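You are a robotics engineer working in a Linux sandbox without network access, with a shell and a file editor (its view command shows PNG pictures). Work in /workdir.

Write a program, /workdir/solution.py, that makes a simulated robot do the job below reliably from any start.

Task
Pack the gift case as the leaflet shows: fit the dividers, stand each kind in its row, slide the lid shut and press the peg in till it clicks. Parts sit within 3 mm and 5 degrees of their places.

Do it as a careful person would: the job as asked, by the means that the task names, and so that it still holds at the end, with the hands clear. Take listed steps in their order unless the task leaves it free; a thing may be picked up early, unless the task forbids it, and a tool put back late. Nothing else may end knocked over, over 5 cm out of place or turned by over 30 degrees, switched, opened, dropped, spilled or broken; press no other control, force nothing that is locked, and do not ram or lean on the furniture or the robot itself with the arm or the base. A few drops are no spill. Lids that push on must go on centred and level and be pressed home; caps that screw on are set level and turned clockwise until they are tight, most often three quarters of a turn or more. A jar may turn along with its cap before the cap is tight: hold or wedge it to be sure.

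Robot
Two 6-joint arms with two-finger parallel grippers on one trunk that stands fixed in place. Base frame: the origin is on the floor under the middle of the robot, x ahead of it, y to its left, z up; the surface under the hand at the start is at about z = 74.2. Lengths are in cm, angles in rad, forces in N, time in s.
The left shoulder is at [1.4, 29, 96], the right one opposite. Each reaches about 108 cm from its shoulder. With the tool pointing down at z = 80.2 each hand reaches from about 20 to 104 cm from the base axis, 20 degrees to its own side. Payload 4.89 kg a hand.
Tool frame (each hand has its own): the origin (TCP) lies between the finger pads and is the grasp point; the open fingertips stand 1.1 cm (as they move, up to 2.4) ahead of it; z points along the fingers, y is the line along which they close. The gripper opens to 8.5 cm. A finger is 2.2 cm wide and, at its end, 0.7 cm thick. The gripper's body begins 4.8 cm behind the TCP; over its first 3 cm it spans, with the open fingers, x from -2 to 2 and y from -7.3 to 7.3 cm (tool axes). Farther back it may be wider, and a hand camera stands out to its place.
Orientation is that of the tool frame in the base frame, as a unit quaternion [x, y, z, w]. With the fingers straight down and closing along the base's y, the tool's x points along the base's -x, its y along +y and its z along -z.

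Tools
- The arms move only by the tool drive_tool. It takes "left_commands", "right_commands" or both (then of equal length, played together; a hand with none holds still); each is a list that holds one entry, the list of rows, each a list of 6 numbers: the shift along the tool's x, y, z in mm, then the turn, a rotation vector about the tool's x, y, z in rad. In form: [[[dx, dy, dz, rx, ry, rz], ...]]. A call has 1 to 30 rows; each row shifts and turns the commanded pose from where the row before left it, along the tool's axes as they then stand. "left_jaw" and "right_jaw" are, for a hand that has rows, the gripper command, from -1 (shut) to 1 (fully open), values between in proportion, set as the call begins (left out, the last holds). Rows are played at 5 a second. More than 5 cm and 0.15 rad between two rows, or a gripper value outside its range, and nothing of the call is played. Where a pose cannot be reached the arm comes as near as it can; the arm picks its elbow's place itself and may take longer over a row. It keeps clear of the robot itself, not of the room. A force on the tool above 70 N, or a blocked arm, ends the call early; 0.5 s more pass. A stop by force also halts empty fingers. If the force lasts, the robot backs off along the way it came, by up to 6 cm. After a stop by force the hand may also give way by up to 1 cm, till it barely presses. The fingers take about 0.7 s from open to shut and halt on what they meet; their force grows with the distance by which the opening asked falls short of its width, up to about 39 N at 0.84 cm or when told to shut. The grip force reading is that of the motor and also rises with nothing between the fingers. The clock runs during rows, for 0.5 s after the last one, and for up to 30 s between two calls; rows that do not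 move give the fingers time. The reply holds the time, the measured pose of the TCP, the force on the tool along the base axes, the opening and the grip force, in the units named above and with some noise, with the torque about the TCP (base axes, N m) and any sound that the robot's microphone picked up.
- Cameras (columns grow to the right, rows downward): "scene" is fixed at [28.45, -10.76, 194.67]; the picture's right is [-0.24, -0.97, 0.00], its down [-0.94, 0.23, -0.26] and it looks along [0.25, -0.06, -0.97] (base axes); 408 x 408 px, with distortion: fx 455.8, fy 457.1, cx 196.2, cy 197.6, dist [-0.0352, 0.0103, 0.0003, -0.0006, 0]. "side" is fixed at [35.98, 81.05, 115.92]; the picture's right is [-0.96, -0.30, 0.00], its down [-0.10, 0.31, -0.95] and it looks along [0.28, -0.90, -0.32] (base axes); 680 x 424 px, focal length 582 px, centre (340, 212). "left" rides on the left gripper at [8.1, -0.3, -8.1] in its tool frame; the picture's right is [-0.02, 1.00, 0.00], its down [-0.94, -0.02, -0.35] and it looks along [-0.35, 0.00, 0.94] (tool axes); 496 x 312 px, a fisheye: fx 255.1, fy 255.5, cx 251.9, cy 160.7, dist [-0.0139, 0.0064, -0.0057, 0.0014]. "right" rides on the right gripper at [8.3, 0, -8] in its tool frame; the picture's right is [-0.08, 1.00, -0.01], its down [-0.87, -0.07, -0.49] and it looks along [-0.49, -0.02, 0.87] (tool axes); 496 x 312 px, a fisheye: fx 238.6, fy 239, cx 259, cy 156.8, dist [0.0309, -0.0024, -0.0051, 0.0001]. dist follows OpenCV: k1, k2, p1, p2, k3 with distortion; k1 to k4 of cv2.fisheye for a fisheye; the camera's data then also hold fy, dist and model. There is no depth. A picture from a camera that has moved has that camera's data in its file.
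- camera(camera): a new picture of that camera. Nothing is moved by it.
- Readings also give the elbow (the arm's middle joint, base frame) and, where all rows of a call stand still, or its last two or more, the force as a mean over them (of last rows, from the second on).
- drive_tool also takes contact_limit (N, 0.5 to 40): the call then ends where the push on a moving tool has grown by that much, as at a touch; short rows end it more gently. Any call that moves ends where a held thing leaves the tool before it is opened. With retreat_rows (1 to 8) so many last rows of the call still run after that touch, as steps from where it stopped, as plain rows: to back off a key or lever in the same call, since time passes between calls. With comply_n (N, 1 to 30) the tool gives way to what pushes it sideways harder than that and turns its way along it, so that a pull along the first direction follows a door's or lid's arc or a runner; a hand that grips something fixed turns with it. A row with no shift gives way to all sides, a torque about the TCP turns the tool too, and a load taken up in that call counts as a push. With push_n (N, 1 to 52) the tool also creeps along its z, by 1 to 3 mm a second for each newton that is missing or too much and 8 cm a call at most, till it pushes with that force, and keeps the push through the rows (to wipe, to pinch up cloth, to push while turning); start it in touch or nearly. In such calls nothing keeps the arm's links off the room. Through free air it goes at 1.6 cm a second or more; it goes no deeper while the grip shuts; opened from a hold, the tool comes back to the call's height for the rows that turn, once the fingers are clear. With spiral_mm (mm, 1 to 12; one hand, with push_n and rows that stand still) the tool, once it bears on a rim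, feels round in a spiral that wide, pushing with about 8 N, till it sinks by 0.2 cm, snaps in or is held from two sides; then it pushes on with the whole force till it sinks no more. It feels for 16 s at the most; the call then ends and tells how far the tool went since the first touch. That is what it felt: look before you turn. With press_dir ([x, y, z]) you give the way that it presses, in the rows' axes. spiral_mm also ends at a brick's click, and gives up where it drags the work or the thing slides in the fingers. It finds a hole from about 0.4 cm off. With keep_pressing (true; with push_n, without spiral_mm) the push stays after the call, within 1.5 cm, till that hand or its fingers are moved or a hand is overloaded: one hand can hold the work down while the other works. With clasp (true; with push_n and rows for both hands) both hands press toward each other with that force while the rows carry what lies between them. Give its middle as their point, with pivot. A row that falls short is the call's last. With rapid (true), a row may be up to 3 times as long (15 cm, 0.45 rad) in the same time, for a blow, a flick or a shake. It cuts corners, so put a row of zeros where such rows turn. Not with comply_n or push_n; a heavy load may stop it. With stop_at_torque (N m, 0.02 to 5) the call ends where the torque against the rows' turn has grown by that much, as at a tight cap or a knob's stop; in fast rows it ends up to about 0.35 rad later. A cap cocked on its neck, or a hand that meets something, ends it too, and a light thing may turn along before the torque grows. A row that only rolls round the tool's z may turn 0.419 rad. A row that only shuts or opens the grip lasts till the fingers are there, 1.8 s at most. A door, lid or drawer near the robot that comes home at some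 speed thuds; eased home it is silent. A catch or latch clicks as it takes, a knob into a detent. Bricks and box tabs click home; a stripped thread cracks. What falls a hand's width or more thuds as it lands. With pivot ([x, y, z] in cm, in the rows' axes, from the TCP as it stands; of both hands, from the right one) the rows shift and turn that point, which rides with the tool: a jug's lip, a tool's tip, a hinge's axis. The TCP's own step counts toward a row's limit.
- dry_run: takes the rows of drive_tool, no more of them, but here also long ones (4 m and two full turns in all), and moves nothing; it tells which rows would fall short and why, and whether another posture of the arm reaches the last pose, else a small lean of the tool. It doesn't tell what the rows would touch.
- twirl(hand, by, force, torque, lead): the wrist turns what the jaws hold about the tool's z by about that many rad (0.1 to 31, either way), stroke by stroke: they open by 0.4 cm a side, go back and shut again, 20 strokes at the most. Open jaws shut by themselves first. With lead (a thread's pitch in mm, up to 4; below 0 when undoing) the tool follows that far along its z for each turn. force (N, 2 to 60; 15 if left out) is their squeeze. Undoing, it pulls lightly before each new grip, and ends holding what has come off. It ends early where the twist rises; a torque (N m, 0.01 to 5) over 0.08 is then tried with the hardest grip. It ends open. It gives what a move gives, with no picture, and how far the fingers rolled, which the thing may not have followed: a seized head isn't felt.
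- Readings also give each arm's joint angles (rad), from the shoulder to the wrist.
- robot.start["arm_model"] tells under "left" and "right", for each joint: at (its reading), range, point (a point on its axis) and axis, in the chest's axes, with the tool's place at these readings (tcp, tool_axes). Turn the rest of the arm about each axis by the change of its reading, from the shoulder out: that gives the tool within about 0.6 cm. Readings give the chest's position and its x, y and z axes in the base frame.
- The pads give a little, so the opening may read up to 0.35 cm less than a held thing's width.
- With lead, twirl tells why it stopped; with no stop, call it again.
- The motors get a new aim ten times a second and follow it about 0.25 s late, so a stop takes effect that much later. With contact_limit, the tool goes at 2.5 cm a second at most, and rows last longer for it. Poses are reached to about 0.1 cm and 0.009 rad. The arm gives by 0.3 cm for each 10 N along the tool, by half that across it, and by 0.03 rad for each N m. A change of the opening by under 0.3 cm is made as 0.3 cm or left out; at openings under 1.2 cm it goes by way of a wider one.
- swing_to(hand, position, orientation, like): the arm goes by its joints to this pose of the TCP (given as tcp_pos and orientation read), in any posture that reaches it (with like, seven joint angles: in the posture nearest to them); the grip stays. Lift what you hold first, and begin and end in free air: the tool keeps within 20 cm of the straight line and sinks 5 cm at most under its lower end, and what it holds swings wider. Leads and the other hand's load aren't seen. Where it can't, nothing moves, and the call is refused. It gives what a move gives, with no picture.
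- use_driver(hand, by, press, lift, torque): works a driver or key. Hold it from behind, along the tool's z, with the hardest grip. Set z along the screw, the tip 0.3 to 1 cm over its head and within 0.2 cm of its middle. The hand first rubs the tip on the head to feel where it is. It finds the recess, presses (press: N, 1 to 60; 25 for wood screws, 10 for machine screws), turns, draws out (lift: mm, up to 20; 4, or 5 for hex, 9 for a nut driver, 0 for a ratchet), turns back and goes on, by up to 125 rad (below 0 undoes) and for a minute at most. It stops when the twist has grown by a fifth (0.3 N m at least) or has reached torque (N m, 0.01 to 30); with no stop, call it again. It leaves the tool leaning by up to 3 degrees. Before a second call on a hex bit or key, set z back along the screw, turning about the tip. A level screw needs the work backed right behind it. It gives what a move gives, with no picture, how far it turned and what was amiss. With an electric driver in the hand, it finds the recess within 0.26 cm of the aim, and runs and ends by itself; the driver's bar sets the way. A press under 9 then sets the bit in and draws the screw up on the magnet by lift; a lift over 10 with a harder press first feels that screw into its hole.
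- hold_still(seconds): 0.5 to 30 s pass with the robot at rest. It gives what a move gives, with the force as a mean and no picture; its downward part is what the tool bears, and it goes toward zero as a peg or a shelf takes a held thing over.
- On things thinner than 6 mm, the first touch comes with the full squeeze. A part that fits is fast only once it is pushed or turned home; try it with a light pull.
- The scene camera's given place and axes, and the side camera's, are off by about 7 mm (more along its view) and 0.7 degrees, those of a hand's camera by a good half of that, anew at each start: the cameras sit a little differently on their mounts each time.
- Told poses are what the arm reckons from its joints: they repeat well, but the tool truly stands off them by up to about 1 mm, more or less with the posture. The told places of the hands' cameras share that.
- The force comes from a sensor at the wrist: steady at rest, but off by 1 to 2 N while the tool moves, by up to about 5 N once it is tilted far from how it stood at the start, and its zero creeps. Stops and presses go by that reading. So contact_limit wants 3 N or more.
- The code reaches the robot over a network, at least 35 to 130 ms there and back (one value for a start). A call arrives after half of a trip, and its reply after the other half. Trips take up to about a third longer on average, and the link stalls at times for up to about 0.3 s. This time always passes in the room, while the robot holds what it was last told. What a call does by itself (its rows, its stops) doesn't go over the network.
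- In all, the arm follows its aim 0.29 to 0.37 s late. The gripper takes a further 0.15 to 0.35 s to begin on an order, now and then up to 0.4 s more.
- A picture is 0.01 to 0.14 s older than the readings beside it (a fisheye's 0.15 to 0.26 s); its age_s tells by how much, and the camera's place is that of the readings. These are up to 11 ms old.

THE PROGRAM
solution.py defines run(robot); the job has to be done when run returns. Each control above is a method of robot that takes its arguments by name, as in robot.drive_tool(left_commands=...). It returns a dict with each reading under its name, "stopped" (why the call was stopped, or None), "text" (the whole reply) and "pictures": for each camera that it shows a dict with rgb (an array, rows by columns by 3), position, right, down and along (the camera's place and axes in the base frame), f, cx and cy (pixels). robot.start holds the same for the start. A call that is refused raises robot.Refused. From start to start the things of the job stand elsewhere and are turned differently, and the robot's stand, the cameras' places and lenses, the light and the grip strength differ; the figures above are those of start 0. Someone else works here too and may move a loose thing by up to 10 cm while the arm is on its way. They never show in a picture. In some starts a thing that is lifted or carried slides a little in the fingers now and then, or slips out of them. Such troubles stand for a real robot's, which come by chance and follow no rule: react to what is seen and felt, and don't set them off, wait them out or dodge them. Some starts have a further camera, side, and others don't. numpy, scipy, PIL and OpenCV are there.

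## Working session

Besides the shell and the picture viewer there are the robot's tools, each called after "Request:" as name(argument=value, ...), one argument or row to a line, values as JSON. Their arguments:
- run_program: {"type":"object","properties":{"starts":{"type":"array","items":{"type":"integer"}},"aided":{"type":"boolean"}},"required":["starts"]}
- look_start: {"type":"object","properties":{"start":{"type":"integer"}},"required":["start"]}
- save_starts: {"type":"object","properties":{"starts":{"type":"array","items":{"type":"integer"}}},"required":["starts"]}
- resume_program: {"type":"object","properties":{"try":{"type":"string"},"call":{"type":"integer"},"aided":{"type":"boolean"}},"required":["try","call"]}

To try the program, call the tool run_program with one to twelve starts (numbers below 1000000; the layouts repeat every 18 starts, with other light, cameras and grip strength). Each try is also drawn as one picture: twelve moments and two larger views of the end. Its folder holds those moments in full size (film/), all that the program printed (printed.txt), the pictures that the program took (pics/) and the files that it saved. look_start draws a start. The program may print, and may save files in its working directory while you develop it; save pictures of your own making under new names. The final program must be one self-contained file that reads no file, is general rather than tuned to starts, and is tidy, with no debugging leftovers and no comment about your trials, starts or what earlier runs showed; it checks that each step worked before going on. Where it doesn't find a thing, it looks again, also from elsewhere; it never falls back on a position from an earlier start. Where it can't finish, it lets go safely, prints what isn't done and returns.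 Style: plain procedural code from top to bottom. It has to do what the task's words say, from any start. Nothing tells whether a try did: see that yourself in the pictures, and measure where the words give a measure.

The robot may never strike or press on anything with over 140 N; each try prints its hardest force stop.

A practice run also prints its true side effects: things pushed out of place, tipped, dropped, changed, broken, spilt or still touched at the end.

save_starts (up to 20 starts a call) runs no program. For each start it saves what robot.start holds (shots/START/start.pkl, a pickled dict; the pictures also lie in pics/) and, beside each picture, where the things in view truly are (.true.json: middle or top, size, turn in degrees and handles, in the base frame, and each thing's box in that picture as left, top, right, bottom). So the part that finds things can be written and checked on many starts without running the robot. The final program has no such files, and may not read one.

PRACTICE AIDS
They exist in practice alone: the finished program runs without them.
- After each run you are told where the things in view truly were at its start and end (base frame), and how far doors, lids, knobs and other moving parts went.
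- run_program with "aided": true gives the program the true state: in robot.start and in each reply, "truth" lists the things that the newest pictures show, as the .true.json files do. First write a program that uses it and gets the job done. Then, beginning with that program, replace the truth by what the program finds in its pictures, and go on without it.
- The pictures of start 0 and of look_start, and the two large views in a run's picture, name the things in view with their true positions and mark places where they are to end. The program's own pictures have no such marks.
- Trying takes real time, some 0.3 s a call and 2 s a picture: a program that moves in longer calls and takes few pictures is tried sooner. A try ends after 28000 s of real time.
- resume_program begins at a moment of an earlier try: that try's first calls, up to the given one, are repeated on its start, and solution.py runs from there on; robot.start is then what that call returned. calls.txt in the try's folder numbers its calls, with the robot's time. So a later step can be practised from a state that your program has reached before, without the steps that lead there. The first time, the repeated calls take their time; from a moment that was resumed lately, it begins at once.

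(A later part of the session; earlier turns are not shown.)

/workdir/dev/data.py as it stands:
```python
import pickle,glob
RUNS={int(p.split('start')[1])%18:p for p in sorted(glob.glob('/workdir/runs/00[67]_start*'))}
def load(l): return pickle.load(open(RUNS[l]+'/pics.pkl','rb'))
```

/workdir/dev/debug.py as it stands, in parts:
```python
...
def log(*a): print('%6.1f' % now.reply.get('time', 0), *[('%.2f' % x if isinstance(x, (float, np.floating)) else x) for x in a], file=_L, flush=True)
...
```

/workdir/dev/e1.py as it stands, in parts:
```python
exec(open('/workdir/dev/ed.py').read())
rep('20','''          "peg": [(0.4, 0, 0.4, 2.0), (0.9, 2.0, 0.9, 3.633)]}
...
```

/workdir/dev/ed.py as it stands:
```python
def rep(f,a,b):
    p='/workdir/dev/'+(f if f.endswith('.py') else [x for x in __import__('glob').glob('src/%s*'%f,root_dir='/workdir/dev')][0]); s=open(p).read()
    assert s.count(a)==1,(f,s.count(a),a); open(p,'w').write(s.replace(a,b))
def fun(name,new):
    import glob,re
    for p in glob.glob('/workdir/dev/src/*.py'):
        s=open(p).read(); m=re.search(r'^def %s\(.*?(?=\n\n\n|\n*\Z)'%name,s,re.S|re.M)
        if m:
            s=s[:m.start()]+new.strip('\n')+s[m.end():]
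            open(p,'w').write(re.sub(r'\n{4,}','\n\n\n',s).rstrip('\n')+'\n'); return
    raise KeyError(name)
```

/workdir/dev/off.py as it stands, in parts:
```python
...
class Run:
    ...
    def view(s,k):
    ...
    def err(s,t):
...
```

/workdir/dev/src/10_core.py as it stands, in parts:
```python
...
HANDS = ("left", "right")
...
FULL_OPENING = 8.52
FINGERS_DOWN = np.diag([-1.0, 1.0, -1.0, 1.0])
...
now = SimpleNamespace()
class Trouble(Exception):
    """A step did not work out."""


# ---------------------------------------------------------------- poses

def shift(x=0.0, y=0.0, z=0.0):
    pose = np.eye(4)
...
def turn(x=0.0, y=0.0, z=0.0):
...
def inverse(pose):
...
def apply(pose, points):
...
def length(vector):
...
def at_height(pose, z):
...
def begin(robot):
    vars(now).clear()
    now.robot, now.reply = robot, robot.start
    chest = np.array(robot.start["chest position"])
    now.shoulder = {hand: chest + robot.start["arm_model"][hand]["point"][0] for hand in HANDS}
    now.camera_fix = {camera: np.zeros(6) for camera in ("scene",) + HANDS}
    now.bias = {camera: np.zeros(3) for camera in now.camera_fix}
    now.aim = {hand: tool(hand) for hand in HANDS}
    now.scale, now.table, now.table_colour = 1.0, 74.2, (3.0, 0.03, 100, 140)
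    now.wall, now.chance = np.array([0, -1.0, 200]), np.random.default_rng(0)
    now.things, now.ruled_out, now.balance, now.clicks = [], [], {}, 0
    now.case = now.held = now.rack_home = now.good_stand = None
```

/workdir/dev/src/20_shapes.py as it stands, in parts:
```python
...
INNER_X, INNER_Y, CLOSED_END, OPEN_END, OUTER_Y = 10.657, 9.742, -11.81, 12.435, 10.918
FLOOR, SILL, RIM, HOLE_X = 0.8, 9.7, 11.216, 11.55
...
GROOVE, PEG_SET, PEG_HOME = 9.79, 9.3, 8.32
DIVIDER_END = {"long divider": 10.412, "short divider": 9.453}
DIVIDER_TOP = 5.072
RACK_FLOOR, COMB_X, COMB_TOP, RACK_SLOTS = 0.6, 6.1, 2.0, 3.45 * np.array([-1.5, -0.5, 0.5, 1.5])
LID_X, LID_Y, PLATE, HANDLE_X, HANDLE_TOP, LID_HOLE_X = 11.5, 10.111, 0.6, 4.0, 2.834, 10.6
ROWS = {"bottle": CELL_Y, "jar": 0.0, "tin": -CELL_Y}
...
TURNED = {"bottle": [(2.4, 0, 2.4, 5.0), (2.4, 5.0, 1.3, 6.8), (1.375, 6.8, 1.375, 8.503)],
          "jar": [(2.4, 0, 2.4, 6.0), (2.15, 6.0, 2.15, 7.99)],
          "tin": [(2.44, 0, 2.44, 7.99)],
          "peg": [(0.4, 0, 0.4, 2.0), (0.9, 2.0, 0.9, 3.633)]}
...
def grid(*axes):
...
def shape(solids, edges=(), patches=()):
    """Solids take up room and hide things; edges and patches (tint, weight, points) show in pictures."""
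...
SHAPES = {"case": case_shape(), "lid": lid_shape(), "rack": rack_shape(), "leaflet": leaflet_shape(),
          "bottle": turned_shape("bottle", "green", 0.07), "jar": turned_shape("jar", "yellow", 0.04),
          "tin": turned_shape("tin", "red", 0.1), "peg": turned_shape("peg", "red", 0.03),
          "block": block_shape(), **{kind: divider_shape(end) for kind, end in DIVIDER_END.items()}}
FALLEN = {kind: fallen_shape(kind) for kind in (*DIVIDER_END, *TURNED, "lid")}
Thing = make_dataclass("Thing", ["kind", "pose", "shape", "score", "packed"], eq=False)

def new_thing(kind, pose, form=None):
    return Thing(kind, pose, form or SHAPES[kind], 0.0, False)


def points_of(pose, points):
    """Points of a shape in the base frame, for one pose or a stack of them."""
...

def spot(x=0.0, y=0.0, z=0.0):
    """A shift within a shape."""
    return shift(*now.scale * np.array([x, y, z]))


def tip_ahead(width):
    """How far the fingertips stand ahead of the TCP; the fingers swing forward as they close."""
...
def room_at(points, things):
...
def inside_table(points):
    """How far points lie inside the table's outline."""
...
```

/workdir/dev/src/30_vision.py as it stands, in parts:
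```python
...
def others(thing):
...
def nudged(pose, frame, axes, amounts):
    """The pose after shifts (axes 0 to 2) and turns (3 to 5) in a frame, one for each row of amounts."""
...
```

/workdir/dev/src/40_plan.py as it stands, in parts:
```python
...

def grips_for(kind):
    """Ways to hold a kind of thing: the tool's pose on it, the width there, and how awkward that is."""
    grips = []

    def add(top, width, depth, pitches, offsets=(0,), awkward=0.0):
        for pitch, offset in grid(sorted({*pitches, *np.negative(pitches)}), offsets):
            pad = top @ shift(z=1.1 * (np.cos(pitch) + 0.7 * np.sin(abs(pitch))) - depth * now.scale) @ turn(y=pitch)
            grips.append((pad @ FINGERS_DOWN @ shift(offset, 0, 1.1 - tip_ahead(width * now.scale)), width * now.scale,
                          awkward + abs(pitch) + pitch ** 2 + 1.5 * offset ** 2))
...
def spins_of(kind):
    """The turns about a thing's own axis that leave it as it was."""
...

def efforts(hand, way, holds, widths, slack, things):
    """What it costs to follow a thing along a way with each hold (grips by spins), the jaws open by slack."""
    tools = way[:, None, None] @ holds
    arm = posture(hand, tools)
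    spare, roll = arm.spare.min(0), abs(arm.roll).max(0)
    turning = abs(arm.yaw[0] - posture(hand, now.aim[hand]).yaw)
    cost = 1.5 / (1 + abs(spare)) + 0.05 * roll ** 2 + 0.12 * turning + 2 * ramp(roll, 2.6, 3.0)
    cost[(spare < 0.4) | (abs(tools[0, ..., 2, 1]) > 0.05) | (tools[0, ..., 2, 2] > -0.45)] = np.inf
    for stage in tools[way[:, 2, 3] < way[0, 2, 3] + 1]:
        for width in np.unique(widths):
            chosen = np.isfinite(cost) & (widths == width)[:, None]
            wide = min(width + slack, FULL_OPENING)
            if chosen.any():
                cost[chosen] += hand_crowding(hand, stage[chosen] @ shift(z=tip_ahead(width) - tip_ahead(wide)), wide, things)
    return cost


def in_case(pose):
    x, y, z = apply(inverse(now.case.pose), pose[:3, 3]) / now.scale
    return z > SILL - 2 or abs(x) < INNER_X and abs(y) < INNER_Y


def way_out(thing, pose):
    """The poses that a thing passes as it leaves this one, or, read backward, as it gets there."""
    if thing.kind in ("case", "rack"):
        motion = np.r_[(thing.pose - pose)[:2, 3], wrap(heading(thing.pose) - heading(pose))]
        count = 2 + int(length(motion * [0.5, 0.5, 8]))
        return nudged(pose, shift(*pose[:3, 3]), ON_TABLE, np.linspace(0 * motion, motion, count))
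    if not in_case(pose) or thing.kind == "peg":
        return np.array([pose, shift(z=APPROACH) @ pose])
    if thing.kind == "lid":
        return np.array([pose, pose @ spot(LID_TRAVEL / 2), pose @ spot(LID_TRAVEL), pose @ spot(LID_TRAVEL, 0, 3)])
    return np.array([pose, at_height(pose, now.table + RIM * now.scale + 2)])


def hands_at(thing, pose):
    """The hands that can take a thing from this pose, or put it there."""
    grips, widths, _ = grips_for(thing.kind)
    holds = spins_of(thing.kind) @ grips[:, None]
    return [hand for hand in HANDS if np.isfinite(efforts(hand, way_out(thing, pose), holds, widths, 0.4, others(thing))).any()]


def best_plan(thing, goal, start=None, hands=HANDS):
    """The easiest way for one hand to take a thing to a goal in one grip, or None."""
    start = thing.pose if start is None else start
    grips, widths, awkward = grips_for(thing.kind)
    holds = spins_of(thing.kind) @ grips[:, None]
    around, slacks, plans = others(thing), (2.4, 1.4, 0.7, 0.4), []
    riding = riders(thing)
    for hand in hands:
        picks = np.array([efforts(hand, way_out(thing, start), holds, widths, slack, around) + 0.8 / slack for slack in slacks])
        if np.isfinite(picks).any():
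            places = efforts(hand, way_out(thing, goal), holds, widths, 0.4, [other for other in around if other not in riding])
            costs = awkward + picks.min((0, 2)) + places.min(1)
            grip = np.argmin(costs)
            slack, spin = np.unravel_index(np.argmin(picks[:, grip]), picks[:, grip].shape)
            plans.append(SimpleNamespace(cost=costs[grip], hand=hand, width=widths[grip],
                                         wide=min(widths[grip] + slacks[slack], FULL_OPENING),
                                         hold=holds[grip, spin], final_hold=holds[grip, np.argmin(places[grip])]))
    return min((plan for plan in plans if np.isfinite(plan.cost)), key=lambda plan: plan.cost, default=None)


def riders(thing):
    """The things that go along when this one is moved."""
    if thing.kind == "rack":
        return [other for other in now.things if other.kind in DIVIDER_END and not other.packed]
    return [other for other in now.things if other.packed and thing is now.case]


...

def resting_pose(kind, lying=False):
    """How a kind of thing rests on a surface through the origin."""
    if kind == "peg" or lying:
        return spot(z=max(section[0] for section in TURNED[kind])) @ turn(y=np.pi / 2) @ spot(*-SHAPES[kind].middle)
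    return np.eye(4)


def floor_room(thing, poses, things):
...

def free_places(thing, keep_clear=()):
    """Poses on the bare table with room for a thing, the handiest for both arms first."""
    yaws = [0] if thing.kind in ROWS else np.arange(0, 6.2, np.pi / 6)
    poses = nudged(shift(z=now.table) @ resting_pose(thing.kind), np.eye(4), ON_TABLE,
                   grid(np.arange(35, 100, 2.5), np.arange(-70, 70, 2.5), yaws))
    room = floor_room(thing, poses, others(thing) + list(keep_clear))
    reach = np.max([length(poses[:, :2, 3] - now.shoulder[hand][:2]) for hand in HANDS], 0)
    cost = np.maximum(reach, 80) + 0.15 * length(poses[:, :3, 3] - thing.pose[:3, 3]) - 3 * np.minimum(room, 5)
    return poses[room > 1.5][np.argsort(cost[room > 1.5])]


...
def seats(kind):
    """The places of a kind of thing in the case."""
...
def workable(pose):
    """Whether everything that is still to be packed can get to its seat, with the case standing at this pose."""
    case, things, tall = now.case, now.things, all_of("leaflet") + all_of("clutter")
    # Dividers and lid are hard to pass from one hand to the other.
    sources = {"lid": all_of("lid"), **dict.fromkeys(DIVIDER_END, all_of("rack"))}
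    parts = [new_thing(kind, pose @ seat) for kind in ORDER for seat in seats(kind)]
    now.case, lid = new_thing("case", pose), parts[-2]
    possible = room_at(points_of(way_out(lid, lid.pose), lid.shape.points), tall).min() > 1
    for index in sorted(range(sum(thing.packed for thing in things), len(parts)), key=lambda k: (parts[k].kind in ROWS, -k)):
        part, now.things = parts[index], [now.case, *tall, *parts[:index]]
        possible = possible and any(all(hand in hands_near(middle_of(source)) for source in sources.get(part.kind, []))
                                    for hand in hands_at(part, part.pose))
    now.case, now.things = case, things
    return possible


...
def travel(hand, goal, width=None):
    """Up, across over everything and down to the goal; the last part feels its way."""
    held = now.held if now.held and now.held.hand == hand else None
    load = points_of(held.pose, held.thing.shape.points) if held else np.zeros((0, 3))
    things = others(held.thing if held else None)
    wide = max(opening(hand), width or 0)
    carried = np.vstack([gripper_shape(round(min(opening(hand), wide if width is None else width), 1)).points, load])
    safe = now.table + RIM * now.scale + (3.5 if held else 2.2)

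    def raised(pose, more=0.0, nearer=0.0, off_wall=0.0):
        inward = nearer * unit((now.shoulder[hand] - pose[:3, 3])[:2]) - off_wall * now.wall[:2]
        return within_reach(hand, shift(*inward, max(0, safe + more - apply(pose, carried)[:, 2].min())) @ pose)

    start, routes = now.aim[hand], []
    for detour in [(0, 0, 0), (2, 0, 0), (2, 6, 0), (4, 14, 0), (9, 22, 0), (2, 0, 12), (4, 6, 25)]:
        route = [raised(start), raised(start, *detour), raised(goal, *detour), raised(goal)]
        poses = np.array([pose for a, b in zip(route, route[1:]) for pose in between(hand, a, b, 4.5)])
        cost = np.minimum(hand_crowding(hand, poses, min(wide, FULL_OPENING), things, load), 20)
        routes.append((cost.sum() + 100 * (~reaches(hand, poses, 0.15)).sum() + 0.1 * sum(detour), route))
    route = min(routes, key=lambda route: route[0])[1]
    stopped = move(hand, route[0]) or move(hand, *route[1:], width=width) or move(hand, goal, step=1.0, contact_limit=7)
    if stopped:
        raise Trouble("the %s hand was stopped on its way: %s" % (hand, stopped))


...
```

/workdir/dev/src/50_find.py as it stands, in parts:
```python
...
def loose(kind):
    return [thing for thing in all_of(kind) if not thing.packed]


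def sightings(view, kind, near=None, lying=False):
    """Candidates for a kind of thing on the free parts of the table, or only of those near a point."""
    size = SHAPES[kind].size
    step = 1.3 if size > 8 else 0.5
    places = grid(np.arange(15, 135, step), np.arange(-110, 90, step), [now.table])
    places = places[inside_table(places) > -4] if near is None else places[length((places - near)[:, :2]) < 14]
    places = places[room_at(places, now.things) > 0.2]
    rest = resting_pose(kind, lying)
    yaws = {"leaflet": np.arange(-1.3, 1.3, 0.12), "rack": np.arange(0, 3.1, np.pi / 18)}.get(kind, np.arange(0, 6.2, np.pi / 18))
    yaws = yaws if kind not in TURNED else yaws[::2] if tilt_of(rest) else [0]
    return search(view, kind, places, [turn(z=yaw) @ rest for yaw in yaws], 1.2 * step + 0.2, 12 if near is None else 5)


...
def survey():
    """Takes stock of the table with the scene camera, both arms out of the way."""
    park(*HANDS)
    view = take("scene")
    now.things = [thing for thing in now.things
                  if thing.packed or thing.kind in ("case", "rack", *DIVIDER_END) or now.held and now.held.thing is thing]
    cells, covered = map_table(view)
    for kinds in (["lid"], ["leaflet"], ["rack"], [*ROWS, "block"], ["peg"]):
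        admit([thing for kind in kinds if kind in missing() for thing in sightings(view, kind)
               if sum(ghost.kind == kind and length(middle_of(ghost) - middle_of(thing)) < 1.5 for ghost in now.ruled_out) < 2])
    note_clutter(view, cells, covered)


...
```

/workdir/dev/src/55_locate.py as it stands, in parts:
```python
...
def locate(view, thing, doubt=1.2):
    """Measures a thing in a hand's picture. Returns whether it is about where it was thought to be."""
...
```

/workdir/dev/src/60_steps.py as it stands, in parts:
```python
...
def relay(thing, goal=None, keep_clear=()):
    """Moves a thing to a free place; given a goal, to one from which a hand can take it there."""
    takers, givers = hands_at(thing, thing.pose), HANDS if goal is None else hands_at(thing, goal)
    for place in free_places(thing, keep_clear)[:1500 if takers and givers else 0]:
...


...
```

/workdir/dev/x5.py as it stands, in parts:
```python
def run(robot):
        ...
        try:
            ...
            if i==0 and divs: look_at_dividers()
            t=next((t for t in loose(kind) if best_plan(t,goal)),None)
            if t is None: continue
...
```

```bash
cd /workdir && cat > dev/e2.py <<'E'
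exec(open('/workdir/dev/ed.py').read())
rep('10','now.case = now.held = now.rack_home','now.case = now.held = now.lost = now.rack_home')
rep('10','''    """A step did not work out."""
''','''    """A step did not work out."""


class DeadEnd(Exception):
    """The job can't be finished."""
''')
rep('20','''Thing = make_dataclass("Thing", ["kind", "pose", "shape", "score", "packed"], eq=False)''',
'''# A packed thing is in the case. One that is astray has fallen, or sits off its seat by more than its leeway.
Thing = make_dataclass("Thing", ["kind", "pose", "shape", "score", "packed", "astray", "leeway"], eq=False)''')
rep('20','0.0, False)\n\n\ndef points_of','0.0, False, False, 0.16)\n\n\ndef points_of')
rep('20','''def spot(''','''def heights_of(thing, pose):
    return points_of(pose, thing.shape.points)[:, 2]


def spot(''')
fun('grips_for','''
def pinches(face, width, depth, pitches, offsets=(0,), awkward=0.0):
    """Grips that reach a depth past a face (z out of it, y across the jaws): tool pose, width and awkwardness."""
    grips = []
    for pitch, offset in grid(sorted({*pitches, *np.negative(pitches)}), offsets):
        pad = face @ shift(z=1.1 * (np.cos(pitch) + 0.7 * np.sin(abs(pitch))) - depth * now.scale) @ turn(y=pitch)
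        grips.append((pad @ FINGERS_DOWN @ shift(offset, 0, 1.1 - tip_ahead(width * now.scale)), width * now.scale,
                      awkward + abs(pitch) + pitch ** 2 + 1.5 * offset ** 2))
    return grips


def corner_grip(height, width, pitch, yaw):
    """Only a corner of the pads can reach a peg that lies on the table, if the hand is to stand it up."""
    beyond, width = 0.9 * now.scale - 0.2, width * now.scale
    corner = shift(-beyond, 0, height * now.scale - beyond / np.tan(2 * pitch)) @ turn(y=pitch)
    return corner @ shift(1.1 * np.sign(np.cos(pitch))) @ turn(z=yaw) @ FINGERS_DOWN @ shift(z=-tip_ahead(width)), width, 0.0


def usual_grips(kind):
    grips = []
    if kind in ROWS:
        radius, top = TURNED[kind][-1][2:]
        for depth, awkward in {"bottle": [(1.5, 0)], "jar": [(1.25, 0)], "tin": [(1.9, 0), (1.5, 0.2), (1.2, 0.6)]}[kind]:
            grips += pinches(spot(z=top), 2 * radius, depth, (0, 0.14), (-0.65, -0.35, 0, 0.35, 0.65), awkward)
            grips += pinches(spot(z=top), 2 * radius, depth, (0.3, 0.55, 0.8), awkward=awkward)
    elif kind in DIVIDER_END:
        grips += pinches(spot(-1.0, 0, DIVIDER_TOP), 0.3, 2.4, (0, 0.2, 0.4))
    elif kind == "lid":
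        for yaw in (0, np.pi):
            grips += pinches(spot(z=HANDLE_TOP) @ turn(z=yaw), 2.0, 1.8, (0, 0.25, 0.5, 0.75))
            if 2 * HANDLE_X * now.scale < FULL_OPENING - 0.4:
                grips += pinches(spot(z=HANDLE_TOP) @ turn(z=yaw + np.pi / 2), 2 * HANDLE_X, 1.7, (0.3, 0.55, 0.8), awkward=2.0)
    elif kind == "case":
        for yaw in (0, np.pi):
            grips += pinches(spot((CLOSED_END - INNER_X) / 2, 0, RIM) @ turn(z=yaw + np.pi / 2), 1.17, 3.2, (0, 0.3, 0.6))
            for y in (-1, 1):
                grips += pinches(spot(0, y * (INNER_Y + OUTER_Y) / 2, RIM) @ turn(z=yaw), 1.17, 3.2, (0, 0.3, 0.6))
    elif kind == "rack":
        for x, y, yaw in grid([-COMB_X, COMB_X], [-3.45, 0, 3.45], [-np.pi / 2, np.pi / 2]):
            grips += pinches(spot(x, y, COMB_TOP) @ turn(z=yaw), 1.6, 0.95, (0, 0.25, 0.5))
    else:
        grips += [corner_grip(2.85, 1.8, pitch, yaw) for pitch, yaw in [(0.55, np.pi), (0.7, np.pi), (0.87, 0), (1.02, 0)]]
        # These grips only serve to move the peg to a better place.
        for yaw in (0, np.pi):
            side = turn(y=np.pi / 2) @ turn(z=yaw)
            grips += pinches(spot(0.9, 0, 2.7) @ side, 1.8, 1.6, (0, 0.4))
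            grips += pinches(spot(0.9, 0, 0.55) @ side, 0.8, 1.6, (0,), awkward=2.0)
            grips += pinches(spot(0.9, 0, 1.817) @ side @ turn(z=np.pi / 2), 3.633, 1.6, (0,), awkward=1.0)
    return grips


def rescue_grips(kind):
    """Further grips for things that have fallen."""
    grips = []
    for yaw in (0, np.pi):
        if kind in ROWS:
            radius, _, _, shoulder = TURNED[kind][0]
            grips += pinches(turn(y=np.pi) @ turn(z=yaw), 2 * radius, 2.0, (0, 0.4, 0.8), awkward=1.0)
            for z in (1.6, 3.6, shoulder - 1.0):
                grips += pinches(spot(radius, 0, z) @ turn(y=np.pi / 2) @ turn(z=yaw), 2 * radius, 3.5, (0, 0.4, 0.7), awkward=0.5)
        elif kind in DIVIDER_END:
            side = np.cos(yaw)
            grips += pinches(spot(side * DIVIDER_END[kind], 0, DIVIDER_TOP / 2) @ turn(y=side * np.pi / 2), 0.3, 3.0, (0, 0.4, 0.8), awkward=2.0)
            for x in (-7.5, -5.3, 1.0, 5.3, 7.5):
                grips += pinches(spot(x, 0, DIVIDER_TOP * (side > 0)) @ turn(y=yaw), 0.3, 2.4, (0, 0.45), awkward=0.25 * abs(x))
                face = spot(x, -0.15 * side, DIVIDER_TOP / 2) @ turn(x=side * np.pi / 2)
                grips += pinches(face, DIVIDER_TOP, 1.2, (0, 0.5), awkward=2.0 + 0.2 * abs(abs(x) - 5.3))
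                grips += pinches(face, DIVIDER_TOP, 0.25, (0,), awkward=3.0 + 0.2 * abs(abs(x) - 5.3))
        elif kind == "peg":
            grips.append(corner_grip(0.35, 0.8, 0.75 * np.pi, yaw))
    return grips


def holds_for(thing):
    """Ways to hold a thing: the tool's poses on it (grips by spins), and each grip's width and awkwardness."""
    grips, widths, awkward = map(np.array, zip(*usual_grips(thing.kind), *(rescue_grips(thing.kind) if thing.astray else [])))
    return spins_of(thing.kind) @ grips[:, None], widths, awkward
''')
rep('40','''def efforts(hand, way, holds, widths, slack, things):
    """What it costs to follow a thing along a way with each hold (grips by spins), the jaws open by slack."""
    tools''','''def efforts(hand, thing, pose, holds, widths, slack=0.4, ignored=()):
    """What it costs to take a thing from a pose, or put it there, with each hold, the jaws open by slack."""
    way, things = way_out(thing, pose), [other for other in others(thing) if other not in ignored]
    tools''')
rep('40','''    cost[(spare < 0.4) | (abs(tools[0, ..., 2, 1]) > 0.05) | (tools[0, ..., 2, 2] > -0.45)] = np.inf
''','''    cant = abs(tools[0, ..., 2, 1])
    cost += 2 * cant
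    cost[(spare < 0.4) | (cant > (0.85 if thing.astray else 0.05)) | (tools[0, ..., 2, 2] > -0.45)] = np.inf
''')
fun('in_case','''
def in_case(pose):
    x, y, z = apply(inverse(now.case.pose), pose[:3, 3]) / now.scale
    return CLOSED_END < x < OPEN_END and abs(y) < OUTER_Y and z < GROOVE + PLATE
''')
rep('40','''    return np.array([pose, at_height(pose, now.table + RIM * now.scale + 2)])''','''    return np.array([pose, shift(z=now.table + RIM * now.scale + 2 - heights_of(thing, pose).min()) @ pose])''')
fun('hands_at','''
def hands_at(thing, pose):
    """The hands that can take a thing from this pose, or put it there."""
    holds, widths, _ = holds_for(thing)
    return [hand for hand in HANDS if np.isfinite(efforts(hand, thing, pose, holds, widths)).any()]
''')
fun('best_plan','''
def best_plan(thing, goal, start=None, hands=HANDS):
    """The easiest way for one hand to take a thing to a goal in one grip, or None. Without a goal, just to pick it up."""
    start = thing.pose if start is None else start
    holds, widths, awkward = holds_for(thing)
    slacks, plans = (2.4, 1.4, 0.7, 0.4), []
    for hand in hands:
        places = np.zeros(holds.shape[:2]) if goal is None else efforts(hand, thing, goal, holds, widths, ignored=riders(thing))
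        if np.isfinite(places).any():
            picks = np.array([efforts(hand, thing, start, holds, widths, slack) + 0.8 / slack for slack in slacks])
            costs = awkward + picks.min((0, 2)) + places.min(1)
            grip = np.argmin(costs)
            slack, spin = np.unravel_index(np.argmin(picks[:, grip]), picks[:, grip].shape)
            plans.append(SimpleNamespace(cost=costs[grip], hand=hand, width=widths[grip], hold=holds[grip, spin],
                                         wide=min(widths[grip] + slacks[slack], FULL_OPENING),
                                         spin=holds[grip, np.argmin(places[grip])] @ inverse(holds[grip, spin])))
    return min((plan for plan in plans if np.isfinite(plan.cost)), key=lambda plan: plan.cost, default=None)
''')
rep('40','''if other.kind in DIVIDER_END and not other.packed]''','''if other.kind in DIVIDER_END and not (other.packed or other.astray)]''')
fun('resting_pose','''
def resting_pose(kind, lying=False):
    """How a kind of thing rests on a surface through the origin."""
    if kind == "peg" or lying and kind in ROWS:
        return spot(z=max(section[0] for section in TURNED[kind])) @ turn(y=np.pi / 2) @ spot(*-SHAPES[kind].middle)
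    return spot(z=0.15) @ turn(x=np.pi / 2) if lying and kind in DIVIDER_END else np.eye(4)
''')
rep('40','''def free_places(thing, keep_clear=()):''','''def free_places(thing, keep_clear=(), lying=False):''')
rep('40','''    yaws = [0] if thing.kind in ROWS else np.arange(0, 6.2, np.pi / 6)
    poses = nudged(shift(z=now.table) @ resting_pose(thing.kind), np.eye(4)''','''    yaws = [0] if thing.kind in ROWS and not lying else np.arange(0, 6.2, np.pi / 6)
    poses = nudged(shift(z=now.table) @ resting_pose(thing.kind, lying), np.eye(4)''')
rep('40','''[np.argsort(cost[room > 1.5])]''','''[np.argsort(cost[room > 1.5])][:125 * len(yaws)]''')
rep('40','''range(sum(thing.packed for thing in things), len''','''range(sum(thing.packed and not thing.astray for thing in things), len''')
rep('40','''    safe = now.table + RIM * now.scale + (3.5 if held else 2.2)
''','''    tops = [heights_of(thing, thing.pose).max() for thing in things if thing.astray]
    safe = max([now.table + RIM * now.scale, *tops]) + (3.5 if held else 2.2)
''')
rep('50','''if not thing.packed]


def sightings(view, kind, near=None, lying=False):
    """Candidates for a kind of thing on the free parts of the table, or only of those near a point."""''','''if thing.astray or not thing.packed]


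def sightings(view, kind):
    """Candidates for a kind of thing on the free parts of the table."""''')
rep('50','''    places = places[inside_table(places) > -4] if near is None else places[length((places - near)[:, :2]) < 14]
    places = places[room_at(places, now.things) > 0.2]
    rest = resting_pose(kind, lying)''','''    places = places[(inside_table(places) > -4) & (room_at(places, now.things) > 0.2)]
    rest = resting_pose(kind)''')
rep('50',', 12 if near is None else 5)',', 12)')
rep('50','''    now.things = [thing for thing in now.things
                  if thing.packed or thing.kind in ("case", "rack", *DIVIDER_END) or now.held and now.held.thing is thing]''',
'''    now.things = [thing for thing in now.things if thing.packed or thing.astray
                  or thing.kind in ("case", "rack", *DIVIDER_END) or now.held and now.held.thing is thing]''')
E
python3 dev/e2.py && cat > dev/t27.py <<'E'
# noise of the overhead check for all packed things
exec(open('/workdir/dev/off.py').read()); import re,copy
from collections import defaultdict
S=defaultdict(list)
for name in sys.argv[1:]:
    R=Run(name); L=open(R.path+'/log.txt').read()
    for m in re.finditer(r'locate .* pic (\d+) .*\n.*(PLACED|not in its place)',L):
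        v=R.view(int(m[1])); P=[t for t in now.things if t.packed]
        if any(t.kind=='lid' for t in P): continue
        for t in P:
            if t.kind in DIVIDER_END and len(P)>4: continue
            seat=min((now.case.pose@s for s in seats(t.kind)),key=lambda s:length((s-t.pose)[:2,3])); t.pose=seat
            ok=locate(v,t,0.45 if t.kind in DIVIDER_END else 1.2); e=R.err(t)
            if t.kind in DIVIDER_END: e=np.r_[e@seat[:3,1],0,0]
            S[t.kind].append((length(e[:2]),length((t.pose-seat)[:2,3]),t.score))
            if not ok or length(e[:2])>0.22: print(name,m[1],t.kind,ok,'%.2f'%t.score,e,'miss %.2f'%S[t.kind][-1][1])
for k,v in S.items(): print(k,len(v),'err',np.nanpercentile(np.array(v)[:,0],[50,90,100]),'miss',np.percentile(np.array(v)[:,1],[50,90,100]),'score',np.percentile(np.array(v)[:,2],[0,10,50]))
E
(python3 dev/t27.py 018_start{216,217,219,220,223} > v/a.txt & python3 dev/t27.py 018_start{224,226,227,230,232} > v/b.txt; wait; cat v/a.txt v/b.txt)
```

```text
long divider 31 err [0.03 0.08 0.11] miss [0.02 0.04 0.05] score [0.7  0.9  1.03]
short divider 12 err [0.05 0.09 0.15] miss [0.02 0.06 0.08] score [1.21 1.22 1.31]
bottle 84 err [0.06 0.12 0.17] miss [0.12 0.19 0.24] score [1.16 1.35 1.47]
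jar 48 err [0.07 0.1  0.12] miss [0.1  0.14 0.16] score [1.54 1.62 1.68]
tin 18 err [0.05 0.07 0.07] miss [0.06 0.13 0.15] score [1.64 1.65 1.71]
long divider 37 err [0.03 0.08 0.12] miss [0.03 0.09 0.11] score [0.82 0.97 1.11]
short divider 15 err [0.06 0.1  0.12] miss [0.03 0.07 0.1 ] score [1.25 1.28 1.4 ]
bottle 120 err [0.05 0.08 0.11] miss [0.09 0.17 0.23] score [1.32 1.42 1.5 ]
jar 75 err [0.05 0.09 0.13] miss [0.07 0.14 0.2 ] score [1.52 1.58 1.66]
tin 30 err [0.06 0.1  0.15] miss [0.09 0.17 0.18] score [1.37 1.61 1.73]
```

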